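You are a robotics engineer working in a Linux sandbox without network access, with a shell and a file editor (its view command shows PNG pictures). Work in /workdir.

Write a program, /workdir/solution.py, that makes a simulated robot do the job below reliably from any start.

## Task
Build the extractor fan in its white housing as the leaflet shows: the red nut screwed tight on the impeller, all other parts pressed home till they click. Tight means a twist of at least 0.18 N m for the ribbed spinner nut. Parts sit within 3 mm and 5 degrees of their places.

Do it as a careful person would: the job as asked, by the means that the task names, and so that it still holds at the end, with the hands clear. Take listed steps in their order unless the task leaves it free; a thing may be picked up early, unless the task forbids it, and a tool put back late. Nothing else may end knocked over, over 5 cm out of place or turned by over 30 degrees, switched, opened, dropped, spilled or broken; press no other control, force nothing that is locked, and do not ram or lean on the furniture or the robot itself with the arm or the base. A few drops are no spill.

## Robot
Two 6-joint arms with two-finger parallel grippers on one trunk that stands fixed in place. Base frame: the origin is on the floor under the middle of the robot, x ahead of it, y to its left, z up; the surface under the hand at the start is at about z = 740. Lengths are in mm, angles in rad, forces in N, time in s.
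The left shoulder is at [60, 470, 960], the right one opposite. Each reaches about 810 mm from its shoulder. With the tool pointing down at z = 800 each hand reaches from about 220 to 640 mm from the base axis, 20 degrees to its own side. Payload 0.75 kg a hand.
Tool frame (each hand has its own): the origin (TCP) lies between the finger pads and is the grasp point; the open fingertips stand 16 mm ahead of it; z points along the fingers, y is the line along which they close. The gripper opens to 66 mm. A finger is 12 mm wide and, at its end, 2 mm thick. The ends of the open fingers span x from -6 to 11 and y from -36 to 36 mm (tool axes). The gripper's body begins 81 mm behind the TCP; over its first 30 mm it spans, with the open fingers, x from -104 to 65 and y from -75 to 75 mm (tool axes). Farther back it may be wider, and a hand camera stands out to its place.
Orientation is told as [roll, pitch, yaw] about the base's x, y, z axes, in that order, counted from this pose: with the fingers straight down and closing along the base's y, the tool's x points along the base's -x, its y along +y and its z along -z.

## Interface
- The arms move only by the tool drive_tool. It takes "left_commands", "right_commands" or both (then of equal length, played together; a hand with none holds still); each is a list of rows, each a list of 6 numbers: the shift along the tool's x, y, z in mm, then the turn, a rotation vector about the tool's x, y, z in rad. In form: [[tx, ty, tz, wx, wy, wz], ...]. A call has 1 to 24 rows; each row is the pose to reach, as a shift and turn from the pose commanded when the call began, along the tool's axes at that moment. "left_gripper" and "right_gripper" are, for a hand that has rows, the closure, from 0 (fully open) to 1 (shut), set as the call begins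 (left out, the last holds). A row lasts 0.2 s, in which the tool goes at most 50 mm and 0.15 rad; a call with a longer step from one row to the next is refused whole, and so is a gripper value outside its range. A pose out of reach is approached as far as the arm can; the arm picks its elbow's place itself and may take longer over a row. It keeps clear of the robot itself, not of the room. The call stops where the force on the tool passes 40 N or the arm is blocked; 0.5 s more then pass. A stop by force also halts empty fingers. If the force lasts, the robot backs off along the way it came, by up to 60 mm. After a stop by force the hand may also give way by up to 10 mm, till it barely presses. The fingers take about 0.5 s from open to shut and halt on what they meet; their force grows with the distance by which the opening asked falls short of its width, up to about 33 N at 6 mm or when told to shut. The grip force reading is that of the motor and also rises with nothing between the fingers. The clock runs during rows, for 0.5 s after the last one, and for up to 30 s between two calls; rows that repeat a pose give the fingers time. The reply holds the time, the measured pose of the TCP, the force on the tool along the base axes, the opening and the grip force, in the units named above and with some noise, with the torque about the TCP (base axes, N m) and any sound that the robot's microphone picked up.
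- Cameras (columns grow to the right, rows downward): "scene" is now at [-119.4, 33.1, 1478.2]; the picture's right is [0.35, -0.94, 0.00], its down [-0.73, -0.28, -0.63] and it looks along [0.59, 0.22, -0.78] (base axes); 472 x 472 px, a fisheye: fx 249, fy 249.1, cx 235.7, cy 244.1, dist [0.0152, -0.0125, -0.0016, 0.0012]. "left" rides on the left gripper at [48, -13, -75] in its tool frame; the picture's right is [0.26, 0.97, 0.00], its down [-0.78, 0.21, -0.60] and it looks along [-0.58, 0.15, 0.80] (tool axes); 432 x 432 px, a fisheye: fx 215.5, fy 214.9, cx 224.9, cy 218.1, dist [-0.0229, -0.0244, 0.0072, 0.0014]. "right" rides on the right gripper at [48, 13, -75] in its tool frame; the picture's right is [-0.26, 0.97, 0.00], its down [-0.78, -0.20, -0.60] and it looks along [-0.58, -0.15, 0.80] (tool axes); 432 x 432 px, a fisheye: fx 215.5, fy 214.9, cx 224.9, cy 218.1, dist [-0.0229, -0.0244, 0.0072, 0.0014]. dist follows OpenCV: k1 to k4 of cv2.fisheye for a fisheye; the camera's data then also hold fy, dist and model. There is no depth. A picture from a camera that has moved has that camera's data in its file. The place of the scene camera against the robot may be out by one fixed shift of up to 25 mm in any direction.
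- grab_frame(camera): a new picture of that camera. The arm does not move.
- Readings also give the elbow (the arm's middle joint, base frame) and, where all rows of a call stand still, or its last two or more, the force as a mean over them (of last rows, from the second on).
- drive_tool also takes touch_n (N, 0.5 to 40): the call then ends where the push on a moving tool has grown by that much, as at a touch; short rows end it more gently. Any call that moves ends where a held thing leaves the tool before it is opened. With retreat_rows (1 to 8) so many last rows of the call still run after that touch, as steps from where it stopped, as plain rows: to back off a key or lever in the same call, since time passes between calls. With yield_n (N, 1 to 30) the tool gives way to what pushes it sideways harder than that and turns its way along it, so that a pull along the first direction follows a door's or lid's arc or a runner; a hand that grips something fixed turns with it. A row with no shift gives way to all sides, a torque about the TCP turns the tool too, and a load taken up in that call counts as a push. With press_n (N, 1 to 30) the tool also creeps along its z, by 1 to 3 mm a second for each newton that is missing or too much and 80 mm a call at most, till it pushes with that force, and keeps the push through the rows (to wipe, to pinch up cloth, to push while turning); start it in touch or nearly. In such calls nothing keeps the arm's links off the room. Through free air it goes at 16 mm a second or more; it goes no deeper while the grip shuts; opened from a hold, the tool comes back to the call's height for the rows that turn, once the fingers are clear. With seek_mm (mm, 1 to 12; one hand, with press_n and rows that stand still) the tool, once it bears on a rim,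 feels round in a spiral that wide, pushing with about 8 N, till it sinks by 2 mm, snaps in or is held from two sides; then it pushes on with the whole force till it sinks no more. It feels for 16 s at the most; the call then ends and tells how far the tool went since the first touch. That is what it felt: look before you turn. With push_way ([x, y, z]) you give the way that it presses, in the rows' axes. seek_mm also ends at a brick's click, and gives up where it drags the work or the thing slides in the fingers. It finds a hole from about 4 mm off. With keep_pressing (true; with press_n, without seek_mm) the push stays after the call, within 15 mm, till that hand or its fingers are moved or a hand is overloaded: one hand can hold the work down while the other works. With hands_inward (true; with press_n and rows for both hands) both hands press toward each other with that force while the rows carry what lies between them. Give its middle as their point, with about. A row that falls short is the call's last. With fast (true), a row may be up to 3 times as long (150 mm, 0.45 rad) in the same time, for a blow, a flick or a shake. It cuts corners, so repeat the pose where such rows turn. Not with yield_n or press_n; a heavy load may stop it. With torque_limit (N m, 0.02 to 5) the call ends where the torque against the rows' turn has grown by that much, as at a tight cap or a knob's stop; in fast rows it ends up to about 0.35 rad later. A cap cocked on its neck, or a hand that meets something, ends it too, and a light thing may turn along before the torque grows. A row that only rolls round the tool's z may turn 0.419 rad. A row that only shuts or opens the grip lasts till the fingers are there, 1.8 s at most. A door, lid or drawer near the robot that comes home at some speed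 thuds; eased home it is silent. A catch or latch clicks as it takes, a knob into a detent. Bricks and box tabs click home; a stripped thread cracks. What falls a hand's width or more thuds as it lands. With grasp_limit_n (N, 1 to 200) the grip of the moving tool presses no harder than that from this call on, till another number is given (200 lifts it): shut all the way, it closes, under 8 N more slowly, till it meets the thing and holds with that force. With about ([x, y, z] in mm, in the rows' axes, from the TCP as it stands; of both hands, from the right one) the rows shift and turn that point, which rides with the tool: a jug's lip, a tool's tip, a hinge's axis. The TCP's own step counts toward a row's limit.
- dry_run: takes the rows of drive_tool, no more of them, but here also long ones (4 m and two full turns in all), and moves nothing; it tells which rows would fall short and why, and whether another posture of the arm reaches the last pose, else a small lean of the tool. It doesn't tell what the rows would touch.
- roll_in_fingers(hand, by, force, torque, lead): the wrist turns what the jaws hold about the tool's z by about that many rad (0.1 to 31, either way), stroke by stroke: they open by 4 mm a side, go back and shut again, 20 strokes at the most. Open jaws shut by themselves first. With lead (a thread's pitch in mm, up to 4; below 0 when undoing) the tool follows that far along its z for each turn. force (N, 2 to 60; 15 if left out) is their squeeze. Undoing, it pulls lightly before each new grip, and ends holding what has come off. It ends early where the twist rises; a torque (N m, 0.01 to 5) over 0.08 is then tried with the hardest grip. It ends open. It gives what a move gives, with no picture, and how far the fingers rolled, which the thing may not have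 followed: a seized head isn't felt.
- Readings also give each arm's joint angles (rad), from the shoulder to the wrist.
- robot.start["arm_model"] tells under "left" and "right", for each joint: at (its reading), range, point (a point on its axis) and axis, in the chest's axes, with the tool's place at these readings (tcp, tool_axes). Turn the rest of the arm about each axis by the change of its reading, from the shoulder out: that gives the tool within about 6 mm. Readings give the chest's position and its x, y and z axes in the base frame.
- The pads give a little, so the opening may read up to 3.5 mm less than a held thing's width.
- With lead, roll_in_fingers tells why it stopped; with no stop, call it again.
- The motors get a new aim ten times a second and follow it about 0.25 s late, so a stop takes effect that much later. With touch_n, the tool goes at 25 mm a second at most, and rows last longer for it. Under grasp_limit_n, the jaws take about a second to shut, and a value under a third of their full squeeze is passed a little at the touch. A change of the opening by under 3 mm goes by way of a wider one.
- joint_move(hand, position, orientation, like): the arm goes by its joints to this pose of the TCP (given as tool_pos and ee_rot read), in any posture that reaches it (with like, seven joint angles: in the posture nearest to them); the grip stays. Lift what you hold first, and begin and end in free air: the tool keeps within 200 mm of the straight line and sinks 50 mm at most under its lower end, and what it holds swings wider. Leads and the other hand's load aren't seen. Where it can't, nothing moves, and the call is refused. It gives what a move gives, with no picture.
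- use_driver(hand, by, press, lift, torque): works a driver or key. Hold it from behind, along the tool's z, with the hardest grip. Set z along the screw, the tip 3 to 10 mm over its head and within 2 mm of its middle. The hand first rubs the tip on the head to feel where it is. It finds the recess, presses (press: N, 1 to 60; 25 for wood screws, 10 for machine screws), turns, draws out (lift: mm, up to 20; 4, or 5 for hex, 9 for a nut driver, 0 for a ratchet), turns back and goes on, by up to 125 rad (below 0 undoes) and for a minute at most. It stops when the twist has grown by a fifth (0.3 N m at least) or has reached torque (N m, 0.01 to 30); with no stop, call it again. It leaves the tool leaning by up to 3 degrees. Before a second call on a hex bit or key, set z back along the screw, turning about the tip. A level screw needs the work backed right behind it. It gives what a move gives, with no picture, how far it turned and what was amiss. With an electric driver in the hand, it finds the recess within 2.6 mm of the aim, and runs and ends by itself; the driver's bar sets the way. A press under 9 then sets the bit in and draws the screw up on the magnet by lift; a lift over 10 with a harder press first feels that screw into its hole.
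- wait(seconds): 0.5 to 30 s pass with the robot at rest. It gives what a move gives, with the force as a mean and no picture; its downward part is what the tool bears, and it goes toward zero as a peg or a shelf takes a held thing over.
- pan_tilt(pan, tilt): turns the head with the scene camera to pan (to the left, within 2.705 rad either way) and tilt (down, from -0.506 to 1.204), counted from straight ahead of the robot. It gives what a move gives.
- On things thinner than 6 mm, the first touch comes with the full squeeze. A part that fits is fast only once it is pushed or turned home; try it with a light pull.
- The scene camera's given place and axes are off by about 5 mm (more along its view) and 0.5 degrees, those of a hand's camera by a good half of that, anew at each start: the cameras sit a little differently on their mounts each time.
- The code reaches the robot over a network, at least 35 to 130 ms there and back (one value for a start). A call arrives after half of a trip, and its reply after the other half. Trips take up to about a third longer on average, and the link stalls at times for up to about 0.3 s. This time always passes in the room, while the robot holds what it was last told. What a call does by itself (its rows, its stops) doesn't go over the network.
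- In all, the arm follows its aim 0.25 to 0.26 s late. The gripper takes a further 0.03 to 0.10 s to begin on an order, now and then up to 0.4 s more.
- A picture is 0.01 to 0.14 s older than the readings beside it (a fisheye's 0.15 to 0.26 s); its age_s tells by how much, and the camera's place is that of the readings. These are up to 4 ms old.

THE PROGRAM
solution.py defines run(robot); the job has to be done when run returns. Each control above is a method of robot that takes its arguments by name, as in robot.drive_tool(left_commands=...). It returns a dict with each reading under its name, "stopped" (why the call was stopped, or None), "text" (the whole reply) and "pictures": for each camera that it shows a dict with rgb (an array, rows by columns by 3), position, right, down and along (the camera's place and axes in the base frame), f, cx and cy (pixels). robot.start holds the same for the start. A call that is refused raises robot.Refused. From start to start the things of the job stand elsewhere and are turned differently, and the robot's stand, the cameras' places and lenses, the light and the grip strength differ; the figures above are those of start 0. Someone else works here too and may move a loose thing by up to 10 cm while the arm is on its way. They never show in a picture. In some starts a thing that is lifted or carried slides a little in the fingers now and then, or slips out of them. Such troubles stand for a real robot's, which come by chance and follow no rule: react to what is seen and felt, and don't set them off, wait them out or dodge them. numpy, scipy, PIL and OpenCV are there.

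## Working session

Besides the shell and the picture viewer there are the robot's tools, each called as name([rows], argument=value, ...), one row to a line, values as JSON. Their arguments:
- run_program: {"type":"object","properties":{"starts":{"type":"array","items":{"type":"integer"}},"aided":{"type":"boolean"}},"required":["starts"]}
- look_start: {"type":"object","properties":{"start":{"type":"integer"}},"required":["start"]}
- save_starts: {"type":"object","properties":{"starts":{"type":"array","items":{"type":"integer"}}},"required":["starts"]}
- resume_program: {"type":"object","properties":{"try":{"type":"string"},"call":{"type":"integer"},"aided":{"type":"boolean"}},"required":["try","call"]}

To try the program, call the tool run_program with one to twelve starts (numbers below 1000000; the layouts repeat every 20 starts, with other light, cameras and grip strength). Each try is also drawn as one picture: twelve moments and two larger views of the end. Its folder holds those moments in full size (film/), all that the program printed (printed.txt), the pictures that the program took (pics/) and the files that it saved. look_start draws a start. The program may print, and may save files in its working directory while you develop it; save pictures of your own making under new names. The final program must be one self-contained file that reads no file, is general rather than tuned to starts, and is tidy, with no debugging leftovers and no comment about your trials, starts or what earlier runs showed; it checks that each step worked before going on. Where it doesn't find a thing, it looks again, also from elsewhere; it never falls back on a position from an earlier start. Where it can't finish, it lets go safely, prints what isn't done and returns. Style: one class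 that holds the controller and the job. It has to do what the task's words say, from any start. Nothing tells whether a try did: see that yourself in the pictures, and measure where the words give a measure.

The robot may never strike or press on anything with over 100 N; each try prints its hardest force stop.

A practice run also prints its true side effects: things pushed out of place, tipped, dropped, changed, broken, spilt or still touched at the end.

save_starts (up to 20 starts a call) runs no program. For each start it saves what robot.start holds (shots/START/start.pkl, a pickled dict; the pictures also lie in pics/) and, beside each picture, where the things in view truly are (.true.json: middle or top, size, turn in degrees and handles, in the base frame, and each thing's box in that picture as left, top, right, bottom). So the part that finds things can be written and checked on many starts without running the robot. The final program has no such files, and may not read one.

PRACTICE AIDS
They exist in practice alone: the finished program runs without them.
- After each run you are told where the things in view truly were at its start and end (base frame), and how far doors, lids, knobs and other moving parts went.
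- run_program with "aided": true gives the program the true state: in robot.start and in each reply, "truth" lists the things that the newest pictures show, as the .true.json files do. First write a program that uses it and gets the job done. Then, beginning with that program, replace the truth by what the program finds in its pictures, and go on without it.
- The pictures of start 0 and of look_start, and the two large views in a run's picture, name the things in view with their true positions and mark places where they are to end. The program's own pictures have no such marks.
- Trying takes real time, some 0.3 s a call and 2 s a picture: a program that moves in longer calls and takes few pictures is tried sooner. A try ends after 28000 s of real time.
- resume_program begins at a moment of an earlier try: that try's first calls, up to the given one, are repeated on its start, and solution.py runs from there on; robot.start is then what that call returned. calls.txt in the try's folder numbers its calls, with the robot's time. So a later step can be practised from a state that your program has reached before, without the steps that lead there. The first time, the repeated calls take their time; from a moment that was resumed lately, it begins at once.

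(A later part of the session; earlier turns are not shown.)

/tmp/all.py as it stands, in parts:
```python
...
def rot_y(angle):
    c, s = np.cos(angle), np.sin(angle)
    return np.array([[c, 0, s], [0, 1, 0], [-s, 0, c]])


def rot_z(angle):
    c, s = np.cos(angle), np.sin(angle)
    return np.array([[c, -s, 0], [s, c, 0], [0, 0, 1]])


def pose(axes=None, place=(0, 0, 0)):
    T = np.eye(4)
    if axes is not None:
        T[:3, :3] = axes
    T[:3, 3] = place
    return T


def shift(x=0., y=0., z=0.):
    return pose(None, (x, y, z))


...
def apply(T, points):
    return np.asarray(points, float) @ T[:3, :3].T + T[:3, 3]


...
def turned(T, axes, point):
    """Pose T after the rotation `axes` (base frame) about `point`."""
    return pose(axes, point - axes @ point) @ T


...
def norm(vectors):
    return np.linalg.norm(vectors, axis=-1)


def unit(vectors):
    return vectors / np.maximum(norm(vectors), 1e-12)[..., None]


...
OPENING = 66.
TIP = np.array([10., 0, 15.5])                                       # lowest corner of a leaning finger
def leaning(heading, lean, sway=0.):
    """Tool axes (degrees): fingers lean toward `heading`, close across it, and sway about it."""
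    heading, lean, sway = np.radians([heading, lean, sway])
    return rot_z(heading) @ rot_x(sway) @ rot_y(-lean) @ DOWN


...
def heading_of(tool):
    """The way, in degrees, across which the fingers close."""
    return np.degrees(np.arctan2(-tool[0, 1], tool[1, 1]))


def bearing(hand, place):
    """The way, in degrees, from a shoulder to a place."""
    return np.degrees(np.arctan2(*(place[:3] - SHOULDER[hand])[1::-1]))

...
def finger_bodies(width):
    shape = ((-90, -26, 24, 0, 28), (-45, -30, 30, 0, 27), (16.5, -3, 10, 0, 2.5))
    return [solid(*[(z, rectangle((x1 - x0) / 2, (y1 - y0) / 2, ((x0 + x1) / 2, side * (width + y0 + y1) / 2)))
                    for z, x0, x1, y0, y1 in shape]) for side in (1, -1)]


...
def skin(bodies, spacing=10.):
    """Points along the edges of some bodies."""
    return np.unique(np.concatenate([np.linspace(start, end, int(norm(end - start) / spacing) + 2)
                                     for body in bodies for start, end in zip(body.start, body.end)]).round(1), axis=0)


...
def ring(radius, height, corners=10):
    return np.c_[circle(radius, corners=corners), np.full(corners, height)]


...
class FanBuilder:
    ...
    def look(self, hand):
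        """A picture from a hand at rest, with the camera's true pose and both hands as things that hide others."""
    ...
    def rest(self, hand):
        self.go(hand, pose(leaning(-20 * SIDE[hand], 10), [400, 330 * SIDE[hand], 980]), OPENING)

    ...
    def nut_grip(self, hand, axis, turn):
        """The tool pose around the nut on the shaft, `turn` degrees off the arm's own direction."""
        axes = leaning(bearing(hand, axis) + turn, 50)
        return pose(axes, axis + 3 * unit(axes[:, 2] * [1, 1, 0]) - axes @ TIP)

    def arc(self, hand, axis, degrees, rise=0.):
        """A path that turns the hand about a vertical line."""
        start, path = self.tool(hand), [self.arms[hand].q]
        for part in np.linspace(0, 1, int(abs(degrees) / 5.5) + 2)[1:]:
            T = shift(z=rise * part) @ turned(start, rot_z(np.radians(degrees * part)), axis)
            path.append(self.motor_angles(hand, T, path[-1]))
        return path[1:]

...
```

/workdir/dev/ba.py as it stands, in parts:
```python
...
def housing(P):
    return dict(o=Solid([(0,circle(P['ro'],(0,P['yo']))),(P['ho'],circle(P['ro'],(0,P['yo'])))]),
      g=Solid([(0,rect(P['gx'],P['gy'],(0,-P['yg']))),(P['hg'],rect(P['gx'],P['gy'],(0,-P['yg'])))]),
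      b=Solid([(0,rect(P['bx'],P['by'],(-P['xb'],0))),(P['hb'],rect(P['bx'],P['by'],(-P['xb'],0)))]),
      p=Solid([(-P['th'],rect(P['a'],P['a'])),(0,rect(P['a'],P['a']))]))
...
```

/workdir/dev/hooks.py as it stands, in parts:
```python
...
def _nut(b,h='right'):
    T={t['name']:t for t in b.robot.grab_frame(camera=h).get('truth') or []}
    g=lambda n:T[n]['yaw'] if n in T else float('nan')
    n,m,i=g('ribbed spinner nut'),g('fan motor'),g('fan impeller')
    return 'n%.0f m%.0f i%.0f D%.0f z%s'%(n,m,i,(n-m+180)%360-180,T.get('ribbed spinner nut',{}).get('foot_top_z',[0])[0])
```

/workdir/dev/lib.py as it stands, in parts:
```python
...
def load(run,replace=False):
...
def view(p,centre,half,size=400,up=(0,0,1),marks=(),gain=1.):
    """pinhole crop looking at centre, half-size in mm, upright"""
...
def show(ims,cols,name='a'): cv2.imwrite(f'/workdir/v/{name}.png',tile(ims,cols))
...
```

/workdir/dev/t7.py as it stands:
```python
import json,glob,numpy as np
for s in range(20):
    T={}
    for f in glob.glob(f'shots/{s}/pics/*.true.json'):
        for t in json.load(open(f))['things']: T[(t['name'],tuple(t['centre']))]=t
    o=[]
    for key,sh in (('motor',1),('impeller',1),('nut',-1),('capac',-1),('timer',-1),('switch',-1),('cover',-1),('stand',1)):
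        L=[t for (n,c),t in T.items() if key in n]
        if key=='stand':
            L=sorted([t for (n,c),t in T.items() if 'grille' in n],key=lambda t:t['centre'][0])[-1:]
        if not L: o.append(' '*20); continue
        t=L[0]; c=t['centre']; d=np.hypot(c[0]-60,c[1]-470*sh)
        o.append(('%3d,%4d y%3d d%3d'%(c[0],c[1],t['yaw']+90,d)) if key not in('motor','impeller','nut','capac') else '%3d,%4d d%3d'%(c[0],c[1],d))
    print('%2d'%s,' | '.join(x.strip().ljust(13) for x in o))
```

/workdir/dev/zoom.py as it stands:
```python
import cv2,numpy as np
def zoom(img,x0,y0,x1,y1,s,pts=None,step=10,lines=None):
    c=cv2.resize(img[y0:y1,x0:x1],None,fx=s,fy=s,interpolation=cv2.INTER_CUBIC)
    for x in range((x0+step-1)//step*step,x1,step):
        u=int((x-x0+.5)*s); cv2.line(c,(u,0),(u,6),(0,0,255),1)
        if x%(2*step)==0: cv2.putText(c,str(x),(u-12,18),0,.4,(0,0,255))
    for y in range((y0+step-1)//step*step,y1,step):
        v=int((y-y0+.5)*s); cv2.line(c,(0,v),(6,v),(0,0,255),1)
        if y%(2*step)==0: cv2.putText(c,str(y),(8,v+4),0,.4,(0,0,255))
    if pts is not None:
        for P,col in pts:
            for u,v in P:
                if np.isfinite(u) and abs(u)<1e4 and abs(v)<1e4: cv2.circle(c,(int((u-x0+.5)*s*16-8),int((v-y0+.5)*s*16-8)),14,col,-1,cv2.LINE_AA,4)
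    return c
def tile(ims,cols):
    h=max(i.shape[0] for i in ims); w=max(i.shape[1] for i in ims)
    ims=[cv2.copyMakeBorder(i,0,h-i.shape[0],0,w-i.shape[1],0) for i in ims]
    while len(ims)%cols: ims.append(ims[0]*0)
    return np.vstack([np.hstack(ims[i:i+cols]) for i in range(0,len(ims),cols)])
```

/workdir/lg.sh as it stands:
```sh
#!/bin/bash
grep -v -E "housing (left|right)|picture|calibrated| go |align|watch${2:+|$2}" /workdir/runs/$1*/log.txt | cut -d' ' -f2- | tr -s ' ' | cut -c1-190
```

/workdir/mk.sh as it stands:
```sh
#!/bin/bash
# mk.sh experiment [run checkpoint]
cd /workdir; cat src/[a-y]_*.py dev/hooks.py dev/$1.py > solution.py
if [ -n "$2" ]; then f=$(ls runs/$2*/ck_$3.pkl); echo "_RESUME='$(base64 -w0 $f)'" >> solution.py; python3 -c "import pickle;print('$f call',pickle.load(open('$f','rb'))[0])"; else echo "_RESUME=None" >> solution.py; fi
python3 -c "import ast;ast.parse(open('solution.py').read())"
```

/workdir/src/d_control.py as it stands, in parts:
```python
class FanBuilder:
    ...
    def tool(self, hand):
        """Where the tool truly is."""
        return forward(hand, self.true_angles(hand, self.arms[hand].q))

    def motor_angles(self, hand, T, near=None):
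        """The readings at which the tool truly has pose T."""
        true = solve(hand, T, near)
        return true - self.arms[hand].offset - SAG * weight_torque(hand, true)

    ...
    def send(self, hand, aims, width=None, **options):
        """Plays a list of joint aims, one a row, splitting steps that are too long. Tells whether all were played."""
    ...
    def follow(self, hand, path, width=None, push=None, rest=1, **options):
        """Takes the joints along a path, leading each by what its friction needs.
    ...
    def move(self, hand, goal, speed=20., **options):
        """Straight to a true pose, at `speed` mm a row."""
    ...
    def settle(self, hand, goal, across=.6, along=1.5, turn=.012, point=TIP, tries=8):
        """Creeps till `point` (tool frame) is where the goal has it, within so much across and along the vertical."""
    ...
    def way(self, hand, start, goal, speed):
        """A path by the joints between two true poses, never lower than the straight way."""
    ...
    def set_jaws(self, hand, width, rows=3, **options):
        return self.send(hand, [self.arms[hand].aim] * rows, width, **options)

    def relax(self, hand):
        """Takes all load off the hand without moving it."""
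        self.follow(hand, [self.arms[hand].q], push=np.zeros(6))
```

```bash
cd /workdir && cat > dev/t10.py <<'E'
from lib import *
import sys
best=[]
c=np.array([835.,65,873]); n=rot_z(np.radians(8))@[-1,0,0]
for run in ('012','015','016','019'):
    P,d=load(run)
    for p in P:
        e=p.pose[:3,3]; w=unit(c-e); best.append((np.degrees(np.arccos(w@p.pose[:3,2])),norm(c-e),run,p.index,p.hand,p))
best.sort(key=lambda b:b[0])
for b in best[:12]: print(b[:5])
E
cd dev && python3 t10.py; python3 -c "
import glob
from PIL import Image
for f in glob.glob('/workdir/runs/00[2-9]*/pics'): print(f,len(glob.glob(f+'/*.png')))"
```

```text
(13.123349530261068, 356.4310807905924, '016', 7, 'right')
(13.474585527304287, 352.2852104761038, '019', 4, 'right')
(13.726981345124905, 351.20171143105136, '019', 5, 'right')
(13.844951778224596, 356.30875572891557, '019', 0, 'right')
(13.88794431478966, 355.08685153140885, '016', 8, 'right')
(13.925878609711555, 352.6589156305992, '016', 10, 'right')
(13.988828955630082, 356.00928348473855, '019', 1, 'right')
(14.264865307636985, 356.0026329478628, '019', 9, 'right')
(14.468675894481756, 354.6400207870643, '019', 13, 'right')
(14.477055180557187, 354.9992940998557, '016', 9, 'right')
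(14.48027430932659, 355.27644598394943, '019', 14, 'right')
(14.566141156950831, 356.2173206863444, '019', 3, 'right')
/workdir/runs/008_start0/pics 3
/workdir/runs/004_start1/pics 65
/workdir/runs/003_start0/pics 35
/workdir/runs/006_start0/pics 39
/workdir/runs/009_start0/pics 3
/workdir/runs/002_start1/pics 3
/workdir/runs/004_start2/pics 65
/workdir/runs/007_start0/pics 3
/workdir/runs/004_start0/pics 65
/workdir/runs/005_start0/pics 30
```

```bash
cd /workdir/dev && cat > t10.py <<'E'
from lib import *
c=np.array([835.,65,873])
P,d=load('019')
L=[p for p in P if p.hand=='right']
show([view(L[4],c,230,900)],1)
E
python3 t10.py
```

```text
(no output)
```

View /workdir/v/a.png

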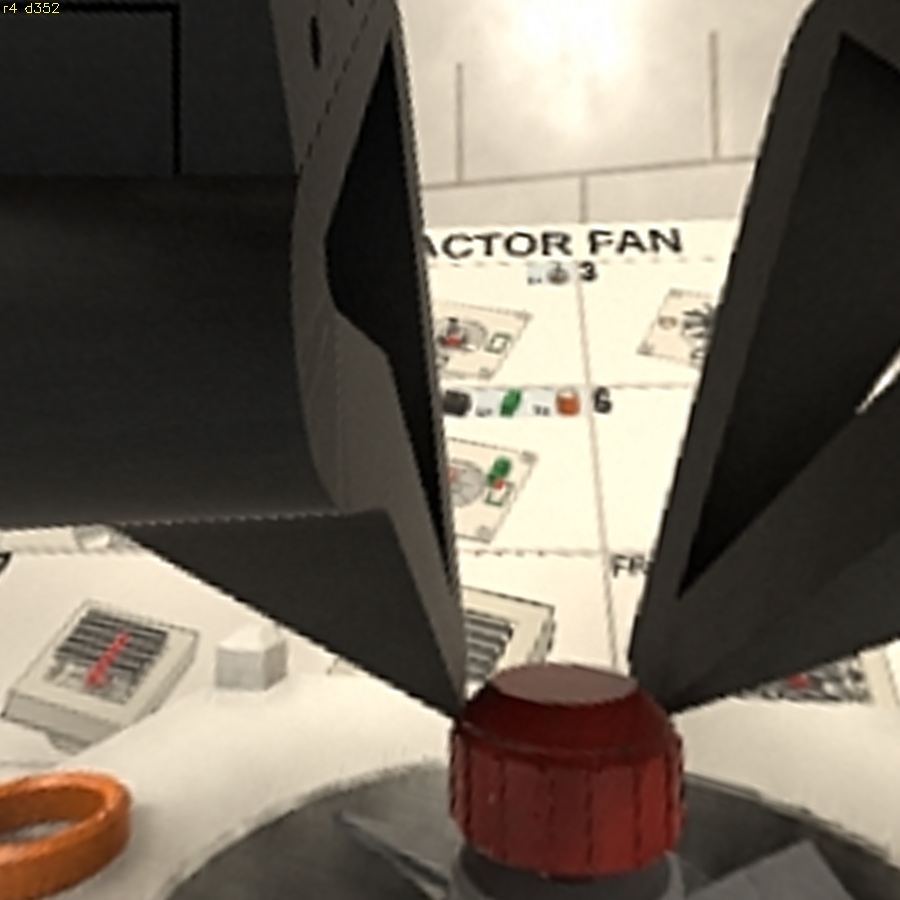

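```bash
cd /workdir/dev && cat > t10.py <<'E'
from lib import *
P,d=load('019'); b=d['b']
ims=[]
for p in [P[0],P[4],P[9],P[13]]:
    T=p.tools['right']; c=apply(b.housing,(0,0,18))
    tips=np.array([apply(T,[10,s*13.3,15.5]) for s in (1,-1)])
    print(p.index,tips.mean(0)-apply(b.housing,(0,0,9)))
    ims.append(view(p,c,32,400,marks=[(apply(T,skin(finger_bodies(26.6),2.)),(0,255,0)),(tips,(0,255,255)),(apply(b.housing,ring(13.6,9,40)),(255,0,0))],gain=1.6))
show(ims,2)
E
python3 t10.py; grep stroke ../runs/019*/log.txt | tr -s ' ' | cut -d']' -f2 | head -44 | tr '\n' ' '
```

```text
0 [2.44 0.75 8.08]
4 [ 6.01  1.52 11.7 ]
9 [2.79 1.33 5.19]
13 [4.19 1.45 3.8 ]
 [2.35 0.66 0.07  [ 2.77 1.4 -1.87  [ 1.44 0.87 -0.17  [ 3.06 0.99 -0.85  [ 2.63 0.88 -0.02  [2.65 1.18 0.3   [ 1.69 0.84 -3.83  [4.41 1.36 0.12  [ 3.07 0.92 -1.09  [ 2.23 0.79 -0.71  [2.77 1.12 0.1   [5.29 1.52 3.06  [5.88 1.45 6.08  [ 4.74 1.61 -3.94  [4.74 1.56 0.96  [7.1 1.69 7.46  [0.66 0.83 1.93  [1.58 1. 0.53  [5.25 1.3 1.51  [6.72 1.38 2.83  [ 2.94 1.3 -0.64  [2.67 1.29 0.2   [6.4 1.32 4.19  [4.77 1.39 1.92  [3.69 1.1 0.47  [4.08 1.28 0.36  [ 3.1 1.25 -1.63  [2.8 1.35 2.18  [6.85 1.71 7.15  [ 2.35 1.25 -2.36  [ 1.66 0.98 -4.51  [ 4.56 1.21 -1.91  [ 3.32 0.96 -2.22  [4.19 1.36 0.8   [ 3.61 1.27 -0.34  [ 5.54 0.39 -1.02  [ 0.81 0.81 -3.86  [ 2.11 0.98 -1.2   [ 1.44 0.87 -0.11  [ 1.83 1.02 -3.23  [ 0.6 0.85 -4.11  [ 1.23 0.83 -3.01  [3.61 1.33 2.1   [ 1.48 0.77 -0.01 
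```

View /workdir/v/a.png

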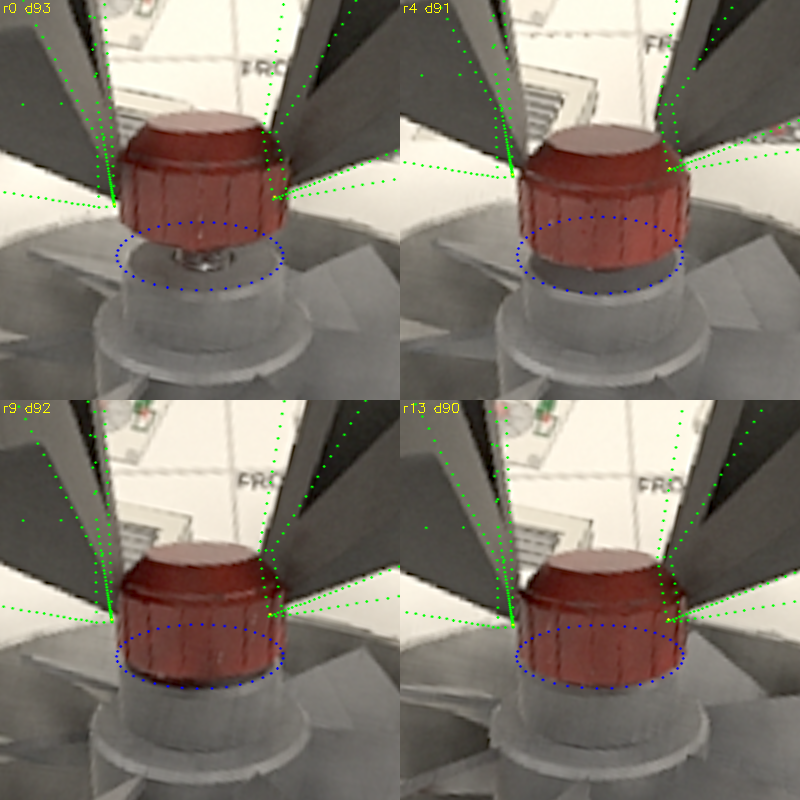

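```bash
cd /workdir && cat > dev/e7.py <<'E'
def experiment(b):
    h='right'; arm=b.arms[h]
    axis=apply(b.housing,(0,0,11))
    down=lambda f:np.array([0,0,-f,0,0,0.])
    for grip,lim,rows in ((0,.04,6),(0,.08,4),(1,.12,6),(1,.16,6),(1,.2,6),(1,.2,4),(1,.24,4),(1,.24,4),(1,.28,4),(1,.28,4),(1,.34,4)):
        t0,deg,f=-6,-30,4
        b.set_jaws(h,34,2)
        goal=b.nut_grip(h,axis,t0); tool=b.tool(h)
        b.follow(h,b.arc(h,axis,heading_of(goal)-heading_of(tool),(goal-tool)[2,3]))
        b.settle(h,goal,1.,1.,.02,tries=5)
        if grip:
            b.follow(h,[arm.q],0,push=down(1),grasp_limit_n=7.5)
            b.follow(h,[arm.q],push=down(f))
            b.set_jaws(h,0,2,grasp_limit_n=200)
        w=arm.width; before=_nut(b)
        start=b.tool(h); h0=heading_of(start); path=[arm.q]
        for k in range(rows): path.append(b.motor_angles(h,turned(start,rot_z(np.radians(deg*(k+1)/rows)),axis),path[-1]))
        ok=b.follow(h,path[1:],push=down(f*grip),torque_limit=lim)
        r=b.reply
        b.note('t',(grip,lim,rows),'STOP' if not ok else '-',h0-heading_of(b.tool(h)),w,arm.width,apply(start,TIP)[2]-axis[2],apply(b.tool(h),TIP)[2]-axis[2],r['right_moment'][2],before,'->',_nut(b))
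    b.note('checkpoint','tight')
E
./mk.sh e7 019 s34
```

```text
runs/019_start0/ck_s34.pkl call 649
```

resume_program(try="019_start0", call=649, aided=true)

```text
start 0: the program ran to its end; ended at 1059 s after 123 calls; force stops 0; side effects: wf nut is still touched; picture: runs/023_start0/film.png
truly, at the start (base frame, mm): fan impeller middle [629.0, 205.0, 753.0], turned -88.0 degrees; fan motor middle [433.0, 157.0, 776.0], turned -91.0 degrees; ribbed spinner nut middle [580.0, -434.0, 748.0], turned -77.0 degrees; capacitor middle [575.0, -363.0, 752.0], turned -86.0 degrees; timer module middle [680.0, -317.0, 752.0], turned -70.0 degrees; switch module middle [716.0, -268.0, 752.0], turned -90.0 degrees; fan cover middle [512.0, -214.0, 761.0], turned -115.0 degrees; grille slat middle [502.0, 326.0, 760.0], turned -85.0 degrees; grille slat middle [530.0, 329.0, 760.0], turned -85.0 degrees; grille slat middle [558.0, 331.0, 760.0], turned -85.0 degrees; grille slat middle [586.0, 333.0, 760.0], turned -85.0 degrees; grille slat middle [614.0, 336.0, 760.0], turned -85.0 degrees
truly, at the end (base frame, mm): fan impeller middle [581.0, -1.0, 801.0], turned 155.0 degrees; fan motor middle [580.0, 0.0, 786.0], turned -168.0 degrees; ribbed spinner nut middle [580.0, 0.0, 822.0], turned 129.0 degrees; timer module middle [680.0, -317.0, 752.0], turned -70.0 degrees; switch module middle [716.0, -268.0, 752.0], turned -90.0 degrees; fan cover middle [512.0, -214.0, 761.0], turned -115.0 degrees; grille slat middle [502.0, 326.0, 760.0], turned -85.0 degrees; grille slat middle [530.0, 329.0, 760.0], turned -85.0 degrees; grille slat middle [558.0, 331.0, 760.0], turned -85.0 degrees; grille slat middle [586.0, 333.0, 760.0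], turned -85.0 degrees; grille slat middle [614.0, 336.0, 760.0], turned -85.0 degrees; leaflet middle [835.0, 65.0, 873.0], turned -82.0 degrees; slat stand middle [558.0, 331.0, 748.0], turned -85.0 degrees
```

```bash
cd /workdir && grep -E " t \(|heard|Error" runs/023*/log.txt | tr -s ' ' | cut -c1-170
```

```text
938.5 c658 t (0, 0.04, 6) - 29.60 34.40 34.40 -0.38 1.21 0.27 n-89 m-65 i-99 D-24 z814.0 -> n-89 m-65 i-99 D-24 z814.0
945.2 c665 t (0, 0.08, 4) - 29.62 34.40 34.40 0.60 1.43 0.20 n-89 m-65 i-99 D-24 z814.0 -> n-89 m-65 i-99 D-24 z814.0
957.1 c677 t (1, 0.12, 6) STOP 13.57 24.00 22.80 -0.12 0.07 0.08 n-89 m-65 i-99 D-24 z814.0 -> n-91 m-65 i-99 D-26 z814.0
969.0 c687 t (1, 0.16, 6) - 29.52 24.40 22.80 -0.31 -0.17 0.25 n-91 m-65 i-99 D-26 z814.0 -> n-106 m-77 i-111 D-29 z814.0
984.5 c700 t (1, 0.2, 6) - 29.22 24.00 24.40 -1.88 -2.28 0.38 n-107 m-77 i-111 D-30 z814.0 -> n-130 m-93 i-128 D-37 z814.0
998.3 c713 t (1, 0.2, 4) - 29.68 23.60 22.80 -2.69 -2.57 0.19 n-130 m-93 i-128 D-37 z814.0 -> n-150 m-95 i-132 D-55 z814.0
1011.3 c726 t (1, 0.24, 4) - 29.25 24.40 24.40 -3.50 -3.49 0.28 n-151 m-95 i-132 D-56 z814.0 -> n-173 m-110 i-147 D-63 z814.0
1024.6 c740 t (1, 0.24, 4) STOP 12.85 23.20 22.80 1.34 1.23 -0.10 n-173 m-110 i-147 D-63 z814.0 -> n-174 m-111 i-148 D-63 z814.0
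1033.5 c749 t (1, 0.28, 4) - 29.33 23.60 23.20 -0.93 -1.11 0.35 n-173 m-111 i-147 D-62 z814.0 -> n170 m-127 i-164 D-63 z814.0
1047.2 c761 t (1, 0.28, 4) - 29.08 24.40 24.00 -0.40 -0.98 0.34 n170 m-127 i-164 D-63 z814.0 -> n152 m-145 i178 D-63 z814.0
1057.6 c771 t (1, 0.34, 4) - 28.86 22.80 23.20 -0.22 -0.32 0.40 n152 m-145 i178 D-63 z814.0 -> n129 m-167 i156 D-64 z814.0
```

```bash
cd /workdir && cat > dev/e8.py <<'E'
def _where(b,name,h='right'):
    T={t['name']:t for t in b.robot.grab_frame(camera=h).get('truth') or []}
    return np.array(T[name]['centre'])+b.housing[:3,3]-[580,0,805] if name in T else None
def experiment(b):
    h='right'; arm=b.arms[h]; L='left'
    b.rest(L)
    b.move(h,shift(z=100)@b.tool(h),speed=8)
    c=np.array([400.,-80,905])
    b.follow(h,b.way(h,b.tool(h),b.nut_grip(h,c,0)@pose(rot_y(0)),20))
    m=_where(b,'fan motor'); b.note('motor at',m)
    can=m+[0,0,-36+13]
    ax=leaning(bearing(L,can),86)
    G=pose(ax,can+4*ax[:,2]); pre=pose(ax,can-75*ax[:,2])
    q0=b.arms[L].q; q1=b.motor_angles(L,shift(z=60)@pre,np.r_[q0[:3],0,-.9,0]); b.note('q',q0,q1)
    b.follow(L,[q0+(q1-q0)*k/24 for k in range(1,25)],OPENING)
    b.move(L,pre); b.settle(L,pre,1.5,1.5,.03); b.move(L,G,speed=8); b.settle(L,G,1.5,1.5,.03)
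    b.look(L); b.look(h)
    b.set_jaws(L,0,6,grasp_limit_n=200); b.note('left width',b.arms[L].width)
    b.set_jaws(h,50,4)
    b.move(h,shift(z=50)@b.tool(h))
    b.look(h)
    n=_where(b,'ribbed spinner nut'); b.note('nut at',n,_nut(b))
    V=pose(leaning(bearing(h,n),0),n+[0,0,-8+1.5+16])
    b.follow(h,b.way(h,b.tool(h),shift(z=45)@V,20)); b.settle(h,shift(z=30)@V,1,1,.02); b.move(h,V,speed=5); b.settle(h,V,1,1,.02)
    b.look(h); b.look(L)
    b.note('checkpoint','air')
E
./mk.sh e8 023 tight
```

```text
runs/023_start0/ck_tight.pkl call 772
```

resume_program(try="023_start0", call=772, aided=true)

```text
start 0: the program ran to its end; ended at 1109 s after 34 calls; force stops 0; side effects: wf motor is still touched; picture: runs/024_start0/film.png
truly, at the start (base frame, mm): fan impeller middle [629.0, 205.0, 753.0], turned -88.0 degrees; fan motor middle [433.0, 157.0, 776.0], turned -91.0 degrees; ribbed spinner nut middle [580.0, -434.0, 748.0], turned -77.0 degrees; capacitor middle [575.0, -363.0, 752.0], turned -86.0 degrees; timer module middle [680.0, -317.0, 752.0], turned -70.0 degrees; switch module middle [716.0, -268.0, 752.0], turned -90.0 degrees; fan cover middle [512.0, -214.0, 761.0], turned -115.0 degrees; grille slat middle [502.0, 326.0, 760.0], turned -85.0 degrees; grille slat middle [530.0, 329.0, 760.0], turned -85.0 degrees; grille slat middle [558.0, 331.0, 760.0], turned -85.0 degrees; grille slat middle [586.0, 333.0, 760.0], turned -85.0 degrees; grille slat middle [614.0, 336.0, 760.0], turned -85.0 degrees
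truly, at the end (base frame, mm): fan impeller middle [406.0, -82.0, 879.0], turned -165.0 degrees; fan motor middle [404.0, -82.0, 864.0], turned -129.0 degrees; ribbed spinner nut middle [404.0, -83.0, 900.0], turned 168.0 degrees; capacitor middle [575.0, -363.0, 752.0], turned -86.0 degrees; timer module middle [680.0, -317.0, 752.0], turned -70.0 degrees; switch module middle [716.0, -268.0, 752.0], turned -90.0 degrees; fan cover middle [512.0, -214.0, 761.0], turned -115.0 degrees; grille slat middle [530.0, 329.0, 760.0], turned -85.0 degrees; grille slat middle [558.0, 331.0, 760.0], turned -85.0 degrees; grille slat middle [586.0, 333.0, 760.0], turned -85.0 degrees; grille slat middle [614.0, 336.0, 760.0], turned -85.0 degrees; leaflet middle [835.0, 65.0, 873.0], turned -82.0 degrees
```

```bash
cd /workdir && grep -v -E "picture| go " runs/024*/log.txt | tr -s ' ' | cut -c1-170; cd dev; cat > t10.py <<'E'
from lib import *
P,d=load('024'); b=d['b']
show([view(p,[400,-80,880],75,300,gain=1.5,up=(0.01,0,1)) for p in P],5)
E
python3 t10.py
```

```text
 c775 !! heard: pop
 truth impeller 406 -81 884 y-165 t2; motor 405 -82 869 y-128 t2; nut 404 -82 905 y169 t2
1071.9 c777 motor at [399.65 -82.82 869.94]
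1071.9 c777 q [-0.41 -0.05 1.91 0.05 1.08 -0.13] [-1.03 0.58 2. 0.04 -0.97 -0.08]
1082.8 c783 settled left 3 [ 0.17 -1.27 1.46 -0.42 -0.08 -0.17]
1088.8 c787 settled left 3 [ 0.45 0.68 -1.48 -0.31 0.08 0.12]
 truth impeller 407 -84 886 y-165 t2; motor 406 -84 871 y-128 t2; nut 405 -84 907 y169 t2
 truth impeller 407 -84 887 y-165 t2
1093.1 c792 left width 38.40
 truth impeller 406 -83 882 y-165 t1; motor 405 -83 867 y-129 t1; nut 404 -83 903 y168 t1
1097.2 c798 nut at [398.65 -83.82 903.94] n168 m-129 i-165 D-63 z895.0
1103.3 c800 settled right 1 [ 0.36 -0.15 -0.17 0.05 -0.19 -0.3 ]
1105.5 c801 settled right 0 [-0.86 0. -0.09 -0.11 0.39 0.34]
 truth capacitor 575 -363 752 y-86 t0; impeller 406 -82 880 y-165 t1; motor 404 -82 865 y-129 t1; nut 404 -83 901 y168 t1
 truth impeller 406 -82 879 y-165 t1; motor 404 -82 864 y-129 t1; nut 404 -83 900 y168 t1
1108.9 c806 checkpoint air
```

View /workdir/v/a.png

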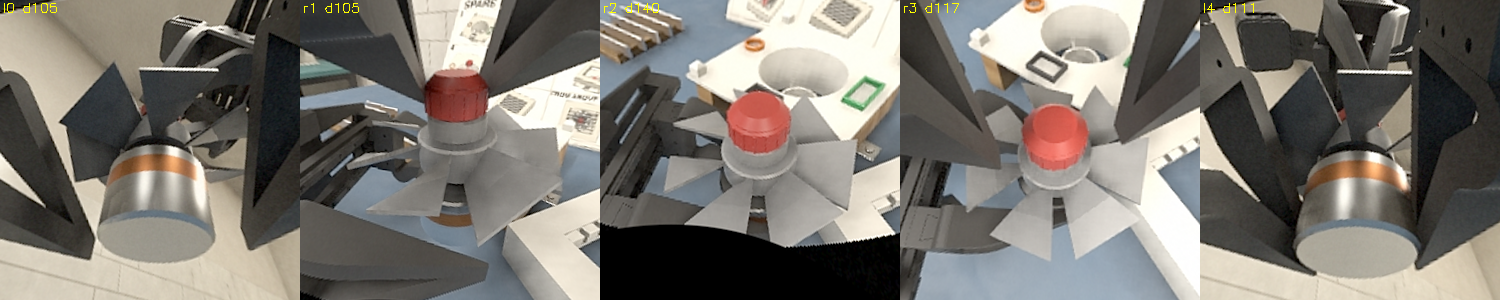

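```bash
cd /workdir && cat > dev/e9.py <<'E'
def _where(b,name,h='right'):
    T={t['name']:t for t in b.robot.grab_frame(camera=h).get('truth') or []}
    return np.array(T[name]['centre'])+b.housing[:3,3]-[580,0,805] if name in T else None
def experiment(b):
    h='right'; arm=b.arms[h]; L='left'
    b.relax(L)
    def grip():
        b.set_jaws(h,40,3)
        n=_where(b,'ribbed spinner nut'); V=pose(leaning(bearing(h,n),0),n+[0,0,-8+1.+16]); b.move(h,V); b.settle(h,V,1,1,.02)
        b.follow(h,[arm.q],0,push=np.zeros(6),rest=3)
    def turn(deg,rows,lim):
        a=arm.aim.copy(); q0=arm.q.copy(); a[5]=q0[5]
        ok=b.send(h,[a+[0,0,0,0,0,np.radians(deg)*(k+1)/rows] for k in range(rows)],torque_limit=lim)
        b.note('t',deg,rows,lim,'-' if ok else 'STOP',np.degrees(arm.q-q0)[5],(arm.aim-arm.q)[5]*10.4,arm.width,_nut(b))
        return ok
    grip()
    for lim in (.08,.12,.16,.2,.24,.28,.32,.4): 
        if turn(-15,10,lim): break
    grip()
    turn(-40,10,.5); turn(-20,10,.5); grip()
    for lim in (.04,.08,.12,.16,.2,.24,.28,.32,.36,.4,.5,.6,.8):
        if turn(20,10,lim): grip(); turn(20,10,lim)
E
./mk.sh e9 024 air
```

```text
runs/024_start0/ck_air.pkl call 806
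```

resume_program(try="024_start0", call=806, aided=true)

```text
start 0: the program ran to its end; ended at 1213 s after 104 calls; force stops 0; side effects: wf motor is still touched; wf nut is still touched; wf rotor is still touched; picture: runs/025_start0/film.png
truly, at the start (base frame, mm): fan impeller middle [629.0, 205.0, 753.0], turned -88.0 degrees; fan motor middle [433.0, 157.0, 776.0], turned -91.0 degrees; ribbed spinner nut middle [580.0, -434.0, 748.0], turned -77.0 degrees; capacitor middle [575.0, -363.0, 752.0], turned -86.0 degrees; timer module middle [680.0, -317.0, 752.0], turned -70.0 degrees; switch module middle [716.0, -268.0, 752.0], turned -90.0 degrees; fan cover middle [512.0, -214.0, 761.0], turned -115.0 degrees; grille slat middle [502.0, 326.0, 760.0], turned -85.0 degrees; grille slat middle [530.0, 329.0, 760.0], turned -85.0 degrees; grille slat middle [558.0, 331.0, 760.0], turned -85.0 degrees; grille slat middle [586.0, 333.0, 760.0], turned -85.0 degrees; grille slat middle [614.0, 336.0, 760.0], turned -85.0 degrees
truly, at the end (base frame, mm): fan impeller middle [407.0, -74.0, 872.0], turned -174.0 degrees; fan motor middle [405.0, -73.0, 857.0], turned -135.0 degrees; ribbed spinner nut middle [405.0, -74.0, 893.0], turned 122.0 degrees; capacitor middle [575.0, -363.0, 752.0], turned -86.0 degrees; timer module middle [680.0, -317.0, 752.0], turned -70.0 degrees; switch module middle [716.0, -268.0, 752.0], turned -90.0 degrees; fan cover middle [512.0, -214.0, 761.0], turned -115.0 degrees; grille slat middle [530.0, 329.0, 760.0], turned -85.0 degrees; grille slat middle [558.0, 331.0, 760.0], turned -85.0 degrees; grille slat middle [586.0, 333.0, 760.0], turned -85.0 degrees; grille slat middle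 [614.0, 336.0, 760.0], turned -85.0 degrees; leaflet middle [835.0, 65.0, 873.0], turned -82.0 degrees; slat stand middle [558.0, 331.0, 748.0], turned -85.0 degrees
```

```bash
cd /workdir && grep -E " t -?[0-9]|heard|Error" runs/025*/log.txt | tr -s ' ' | cut -d' ' -f3- | cut -c1-100
```

```text
t -15 10 0.08 STOP -3.77 -0.00 22.80 n168 m-129 i-165 D-63 z891.0
t -15 10 0.12 STOP -1.68 0.00 22.80 n168 m-129 i-166 D-63 z891.0
t -15 10 0.16 STOP -1.08 0.00 22.80 n168 m-129 i-166 D-63 z891.0
t -15 10 0.20 STOP -1.14 0.00 22.80 n168 m-129 i-166 D-63 z890.0
t -15 10 0.24 STOP -0.79 -0.00 22.80 n168 m-129 i-166 D-63 z890.0
t -15 10 0.28 STOP -0.90 -0.01 22.80 n168 m-129 i-166 D-63 z890.0
t -15 10 0.32 STOP -1.11 -0.02 22.80 n168 m-129 i-166 D-63 z890.0
t -15 10 0.40 STOP -1.82 -0.00 22.80 n169 m-129 i-165 D-62 z890.0
t -40 10 0.50 - -38.68 -0.24 23.20 n174 m-125 i-161 D-61 z889.0
t -20 10 0.50 - -19.24 -0.14 21.60 n176 m-125 i-160 D-59 z888.0
t 20 10 0.04 STOP 0.42 0.03 24.00 n176 m-125 i-161 D-59 z887.0
t 20 10 0.08 STOP 1.00 -0.00 24.00 n176 m-125 i-161 D-59 z887.0
t 20 10 0.12 STOP 0.98 0.00 24.40 n176 m-125 i-161 D-59 z887.0
t 20 10 0.16 STOP 0.94 0.01 24.40 n176 m-125 i-161 D-59 z887.0
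t 20 10 0.20 STOP 1.00 0.01 24.40 n176 m-125 i-161 D-59 z887.0
t 20 10 0.24 STOP 1.71 0.02 24.40 n176 m-125 i-160 D-59 z887.0
t 20 10 0.28 STOP 2.40 0.03 24.40 n176 m-125 i-160 D-59 z887.0
t 20 10 0.32 - 20.04 -0.01 23.20 n176 m-125 i-161 D-59 z887.0
t 20 10 0.32 STOP 1.16 0.00 24.00 n176 m-125 i-160 D-59 z886.0
t 20 10 0.36 STOP 10.12 0.02 23.60 n175 m-125 i-161 D-60 z886.0
t 20 10 0.40 STOP 1.09 -0.00 23.60 n174 m-126 i-161 D-60 z886.0
t 20 10 0.50 STOP 2.34 0.04 23.60 n172 m-129 i-164 D-59 z886.0
t 20 10 0.60 - 18.49 0.27 23.20 n156 m-134 i-171 D-70 z886.0
t 20 10 0.60 - 18.47 0.28 22.80 n147 m-136 i-173 D-77 z885.0
t 20 10 0.80 - 18.30 0.31 22.80 n128 m-136 i-174 D-96 z885.0
t 20 10 0.80 - 18.43 0.28 24.00 n122 m-135 i-174 D-103 z885.0
```

```bash
cd /workdir && python3 - <<'E'
s=open('dev/e9.py').read()
s=s[:s.index("    grip()\n    for lim in (.08")]+'''    D=lambda:float(_nut(b).split('D')[1].split()[0])
    for k in range(16):
        grip(); turn(-30,10,3)
        if D()>5: break
    for lim in (.03,.05,.08,.11,.14,.18,.22,.26,.3,.35,.4):
        for k in range(5):
            if not turn(12,24,lim): break
            if k%2: grip()
'''
open('dev/e9.py','w').write(s)
E
./mk.sh e9 024 air
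```

```text
runs/024_start0/ck_air.pkl call 806
```

resume_program(try="024_start0", call=806, aided=true)

```text
start 0: the program ran to its end; ended at 1295 s after 114 calls; force stops 0; side effects: wf motor is still touched; wf nut is still touched; picture: runs/026_start0/film.png
truly, at the start (base frame, mm): fan impeller middle [629.0, 205.0, 753.0], turned -88.0 degrees; fan motor middle [433.0, 157.0, 776.0], turned -91.0 degrees; ribbed spinner nut middle [580.0, -434.0, 748.0], turned -77.0 degrees; capacitor middle [575.0, -363.0, 752.0], turned -86.0 degrees; timer module middle [680.0, -317.0, 752.0], turned -70.0 degrees; switch module middle [716.0, -268.0, 752.0], turned -90.0 degrees; fan cover middle [512.0, -214.0, 761.0], turned -115.0 degrees; grille slat middle [502.0, 326.0, 760.0], turned -85.0 degrees; grille slat middle [530.0, 329.0, 760.0], turned -85.0 degrees; grille slat middle [558.0, 331.0, 760.0], turned -85.0 degrees; grille slat middle [586.0, 333.0, 760.0], turned -85.0 degrees; grille slat middle [614.0, 336.0, 760.0], turned -85.0 degrees
truly, at the end (base frame, mm): fan impeller middle [405.0, -80.0, 879.0], turned -170.0 degrees; fan motor middle [404.0, -80.0, 864.0], turned -124.0 degrees; ribbed spinner nut middle [404.0, -80.0, 900.0], turned -172.0 degrees; capacitor middle [575.0, -363.0, 752.0], turned -86.0 degrees; timer module middle [680.0, -317.0, 752.0], turned -70.0 degrees; switch module middle [716.0, -268.0, 752.0], turned -90.0 degrees; fan cover middle [512.0, -214.0, 761.0], turned -115.0 degrees; grille slat middle [530.0, 329.0, 760.0], turned -85.0 degrees; grille slat middle [558.0, 331.0, 760.0], turned -85.0 degrees; grille slat middle [586.0, 333.0, 760.0], turned -85.0 degrees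; grille slat middle [614.0, 336.0, 760.0], turned -85.0 degrees; leaflet middle [835.0, 65.0, 873.0], turned -82.0 degrees
```

```bash
cd /workdir && grep -E " t -?[0-9]|heard|Error" runs/026*/log.txt | tr -s ' ' | cut -d' ' -f4- | cut -c1-100 | sed 's/ z8.*//'
```

```text
-30 10 3 - -28.16 -0.33 24.00 n174 m-124 i-161 D-62
-30 10 3 - -27.54 -0.45 24.00 n175 m-123 i-159 D-62
-30 10 3 - -28.99 -0.18 22.80 n-168 m-124 i-159 D-44
-30 10 3 - -29.39 -0.11 24.40 n-145 m-124 i-159 D-21
-30 10 3 - -29.82 -0.03 22.80 n-120 m-124 i-158 D4
-30 10 3 - -29.91 -0.02 23.60 n-88 m-124 i-158 D36
12 24 0.03 - 11.89 0.02 23.60 n-100 m-124 i-158 D24
12 24 0.03 - 11.66 0.06 23.60 n-112 m-124 i-158 D12
12 24 0.03 - 11.57 0.08 22.80 n-123 m-124 i-158 D1
12 24 0.03 - 11.65 0.06 22.80 n-135 m-124 i-158 D-11
12 24 0.03 STOP 0.83 0.00 24.40 n-136 m-124 i-158 D-12
12 24 0.05 STOP 2.68 0.00 24.40 n-138 m-124 i-158 D-14
12 24 0.08 STOP 3.96 0.02 24.40 n-142 m-124 i-159 D-18
12 24 0.11 STOP 4.89 0.00 24.40 n-147 m-124 i-160 D-23
12 24 0.14 STOP 1.73 0.00 24.40 n-149 m-124 i-161 D-25
12 24 0.18 STOP 3.49 0.00 24.40 n-152 m-124 i-161 D-28
12 24 0.22 STOP 2.93 0.00 24.40 n-155 m-124 i-162 D-31
12 24 0.26 STOP 2.11 -0.00 24.40 n-157 m-124 i-163 D-33
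12 24 0.30 STOP 2.52 0.00 24.40 n-159 m-124 i-164 D-35
12 24 0.35 - 10.76 0.23 24.40 n-162 m-124 i-165 D-38
12 24 0.35 - 11.71 0.05 23.60 n-163 m-124 i-166 D-39
12 24 0.35 - 10.44 0.28 22.80 n-164 m-124 i-166 D-40
12 24 0.35 - 9.69 0.42 22.80 n-169 m-124 i-168 D-45
12 24 0.35 - 11.58 0.08 22.80 n-169 m-124 i-168 D-45
12 24 0.40 STOP 9.28 0.03 22.80 n-172 m-124 i-170 D-48
```

```bash
cd /workdir && for r in 012 015 016 018; do echo "== $r"; sed -n '/^def experiment/,/^_RESUME/p' runs/${r}_start0/solution.py | grep -v _RESUME | cut -c1-200; done; ./lg.sh 018 "stroke|settled" | head -20; python3 dev/t7.py 2>/dev/null | head -24
```

```text
== 012
def experiment(b):
        b.learn_arms()
        b.survey('right',('cover','nut','capacitor','timer','switch')); b.rest('right')
        b.survey('left',('motor','impeller','stand'))
        b.note('checkpoint','survey')
    h='left'; arm=b.arms[h]
    if not b.pick(h,'motor',b.round_grip(h,'motor',48,(42,)),8): return
    b.note('checkpoint','picked')
    seat=b.seat_for(h,(0,0,-55))
    hover=shift(z=62)@seat@inverse(arm.held)
    b.go(h,hover,speed=25)
    b.watch('right',apply(seat,[0,0,85]),[hover,seat@inverse(arm.held)])
    b.measure_held(h)
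    b.move(h,shift(z=25)@seat@inverse(arm.held),speed=12)
    b.settle(h,shift(z=20)@seat@inverse(arm.held),point=arm.held[:3,3])
    b.measure_held(h)
    b.settle(h,shift(z=18)@seat@inverse(arm.held),point=arm.held[:3,3])
    b.note('checkpoint','over')
    b.lower(h,seat,-10,6)
    b.look(h); b.look('right')
    b.lower(h,seat,-10,25,force=6)
    b.look(h); b.look('right')
    b.release(h,30)
    b.move(h,shift(z=60)@b.tool(h)); b.look(h); b.look('right')
    b.note('checkpoint','motor')
== 015
def experiment(b):
    h='left'; arm=b.arms[h]
    p=apply(b.housing,(0,0,9))
    b.press(h,p,leaning(bearing(h,p),42),13,30)
    b.look(h); b.look('right')
    b.rest(h)
    b.note('checkpoint','impeller')
== 016
def experiment(b):
    h='right'; arm=b.arms[h]
    if not b.pick(h,'nut',b.round_grip(h,'nut',2.5,(50,)),26.6): return
    seat=b.seat_for(h,(0,0,9))
    b.present(h,seat,22)
    b.note('checkpoint','nutover')
    b.set_jaws(h,0,3,grasp_limit_n=7)
    b.measure_held(h)
    b.approach(h,seat,12,.5)
    b.lower(h,seat,-3,2.5,step=2)
    b.note('checkpoint','nuton')
    axis=(b.tool(h)@arm.held)[:3,3]; axis[2]=b.housing[2,3]+9+3
    first=True
    for k in range(10):
        if not first:
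            b.relax(h); b.set_jaws(h,34,2)
            b.swing(h,axis,32-(heading_of(b.tool(h))-bearing(h,axis)),rise=b.nut_grip(h,axis,32)[2,3]-b.tool(h)[2,3])
            b.settle(h,b.nut_grip(h,axis,32),.8,1.2,.03)
            b.set_jaws(h,0,3,grasp_limit_n=7)
        now=heading_of(b.tool(h))-bearing(h,axis); w=arm.width; t0=apply(b.tool(h),TIP)
        lag=b.swing(h,axis,-32-now,push=np.array([0,0,-2.*(k<3),0,0,0]))
        b.note('stroke',k,w,arm.width,lag*1e3,apply(b.tool(h),TIP)-axis,b.reply['right_finger_force'])
        first=False
        if k%3==0: b.look(h)
    b.note('checkpoint','s')
== 018
def experiment(b):
    h='right'; arm=b.arms[h]
    seat=b.seat_for(h,(0,0,9))
    b.set_jaws(h,0,3,grasp_limit_n=1.5)
    b.measure_held(h)
    b.approach(h,seat,13,.5)
    b.lower(h,seat,6.5,0,step=1.5)
    b.lower(h,seat,6.5,0,step=1.5)
    b.look(h)
    axis=(b.tool(h)@arm.held)[:3,3]; axis[2]=b.housing[2,3]+9+3
    b.set_jaws(h,34,2)
    b.look(h); b.look('left')
    b.note('checkpoint','nuton')
    for k in range(5):
        b.relax(h); b.set_jaws(h,34,2)
        b.swing(h,axis,32-(heading_of(b.tool(h))-bearing(h,axis)),rise=b.nut_grip(h,axis,32)[2,3]-b.tool(h)[2,3])
        b.settle(h,b.nut_grip(h,axis,32),.8,1.2,.03)
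        b.set_jaws(h,0,3,grasp_limit_n=7)
        now=heading_of(b.tool(h))-bearing(h,axis); w=arm.width; t0=apply(b.tool(h),TIP)
        lag=b.swing(h,axis,-32-now,push=np.array([0,0,-2.*(k<3),0,0,0]))
        b.note('stroke',k,w,arm.width,lag*1e3,apply(b.tool(h),TIP)-axis,b.reply['right_finger_force'])
        if k%2==0: b.look(h)
    b.note('checkpoint','s')
 truth fan cover 512 -214 761 y-115 t0; fan impeller 579 1 801 y-66 t0; fan motor 580 0 786 y-63 t0; grille slat 502 326 760 y-85 t0; grille slat 530 329 760 y-85 t0; grille slat 558 331 760
c315 held nut 0.56 28 [-0.26 0.26 -0.16 0.59 0.06 -0. ] T[-0.2 -0.3 32.7 0.2 0.3 8.6]
c320 lower 0.00 [ 0.09 0.44 11.27 -0.14 -0.08 0.16] [-5.0, -4.7, 3.8] 23.60
c321 lower 0 [ 0.18 0.36 10.07 -0.01 0.13 -0.25] [-9.2, -7.9, 4.7] 23.60
c322 lower 0 [ 0.39 0.43 10.07 -0.01 0.13 -0.25] [-7.1, -6.2, 5.4] 23.60
c323 lower 0.00 [ 0.89 0.49 10.16 -0.06 -0.16 -0.26] [6.8, 7.9, -0.4] 23.60
 truth ribbed spinner nut 580 0 830 y-71 t0
c331 checkpoint nuton
 truth ribbed spinner nut 580 0 829 y-143 t0; switch module 716 -268 752 y-90 t0; timer module 680 -317 752 y-70 t0
 truth ribbed spinner nut 580 0 829 y111 t0
 truth ribbed spinner nut 580 0 829 y-12 t0
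c377 checkpoint s
 0 433, 157 d486 | 629, 205 d627 | 580,-434 d521 | 575,-363 d525 | 680,-317 y 20 d638 | 716,-268 y  0 d686 | 512,-214 y-25 d519 | 614, 336 y  5 d569
 1 539, 215 d542 | 639, 191 d642 | 489,-428 d431 | 532,-409 d475 | 642,-398 y 35 d586 | 712,-400 y 15 d655 | 529,-256 y -5 d515 | 635, 387 y 27 d580
 2 534, 205 d543 | 651, 189 d654 | 539,-394 d484 |               | 638,-372 y 32 d586 | 671,-430 y  9 d612 | 588,-229 y  4 d580 | 651, 326 y-31 d608
 3 397, 137 d473 | 550, 193 d562 | 405,-409 d350 | 672,-396 d616 | 498,-428 y 17 d440 | 713,-339 y 21 d666 | 511,-204 y-14 d523 | 603, 330 y-13 d560
 4 417, 179 d460 | 560, 175 d580 | 391,-360 d348 | 448,-386 d396 | 640,-405 y  0 d583 | 726,-288 y-26 d690 | 551,-243 y 14 d540 | 628, 345 y-25 d581
 5 459,  61 d571 | 561, 208 d565 | 376,-372 d330 |               | 757,-319 y -1 d713 |               | 523,-222 y  9 d525 | 649, 414 y 32 d591
 6 397,  56 d533 | 619, 243 d603 | 400,-266 d396 | 556,-420 d498 | 670,-276 y  7 d640 | 603,-441 y-24 d543 | 535,-255 y  1 d521 | 654, 389 y 10 d599
 7 489, 127 d549 | 634, 221 d625 | 434,-409 d378 | 608,-407 d551 | 681,-298 y -4 d644 | 722,-343 y-27 d674 | 537,-240 y  6 d529 | 517, 360 y 13 d470
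 8 451, 178 d488 | 555, 232 d549 | 491,-397 d437 | 434,-290 d415 | 590,-433 y-19 d531 | 775,-362 y-31 d723 | 575,-225 y 16 d570 | 661, 370 y -1 d609
 9 513, 134 d564 | 620, 240 d605 | 397,-253 d400 | 516,-436 d457 | 632,-430 y-22 d573 | 717,-394 y-12 d661 | 588,-231 y 22 d579 | 675, 375 y -9 d622
10 539, 224 d538 | 641, 214 d634 | 601,-440 d541 | 438,-391 d386 | 601,-375 y  0 d549 | 726,-370 y-33 d673 | 552,-248 y -3 d539 | 529, 379 y 23 d477
11 416, 152 d477 | 616, 177 d628 | 414,-354 d372 | 550,-361 d501 | 746,-309 y-31 d704 | 678,-299 y-11 d641 | 513,-229 y  0 d513 | 509, 326 y -3 d471
12 386,  78 d509 | 603, 180 d615 | 395,-245 d403 | 436,-382 d386 | 724,-338 y -7 d676 | 684,-419 y -4 d626 | 550,-216 y  5 d551 | 586, 327 y-21 d545
13 414,  83 d524 | 589, 184 d601 | 404,-359 d361 | 604,-390 d549 | 757,-377 y  8 d703 | 725,-301 y -3 d686 | 540,-247 y  3 d529 | 553, 369 y 25 d503
14 475, 190 d500 | 662, 171 d672 | 461,-402 d406 | 539,-419 d481 | 744,-390 y 34 d688 | 655,-404 y-14 d598 | 513,-213 y-19 d520 | 659, 394 y  3 d603
15 371,  69 d507 | 610, 172 d625 | 606,-375 d554 | 433,-293 d412 | 552,-428 y 10 d493 | 646,-434 y  7 d587 | 560,-236 y -3 d552 | 543, 351 y 20 d497
16 407, 135 d482 | 549, 174 d571 | 418,-344 d379 | 538,-406 d482 | 589,-439 y 15 d529 | 714,-298 y  5 d676 | 569,-244 y 11 d556 | 547, 346 y 21 d502
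17 475, 155 d521 | 642, 200 d641 | 381,-398 d328 | 509,-425 d451 | 644,-399 y-29 d588 | 768,-288 y -4 d731 | 522,-216 y  8 d527 | 555, 397 y 12 d500
18 404,  64 d532 | 595, 174 d611 | 533,-398 d478 | 594,-372 d542 | 681,-268 y -4 d653 | 767,-304 y 23 d726 | 456,-220 y 13 d468 | 523, 341 y-19 d480
19 481, 210 d494 | 595, 170 d613 | 467,-380 d416 | 586,-398 d530 | 640,-327 y -3 d597 | 759,-362 y-10 d707 | 451,-218 y 36 d465 | 615, 330 y-24 d572
```

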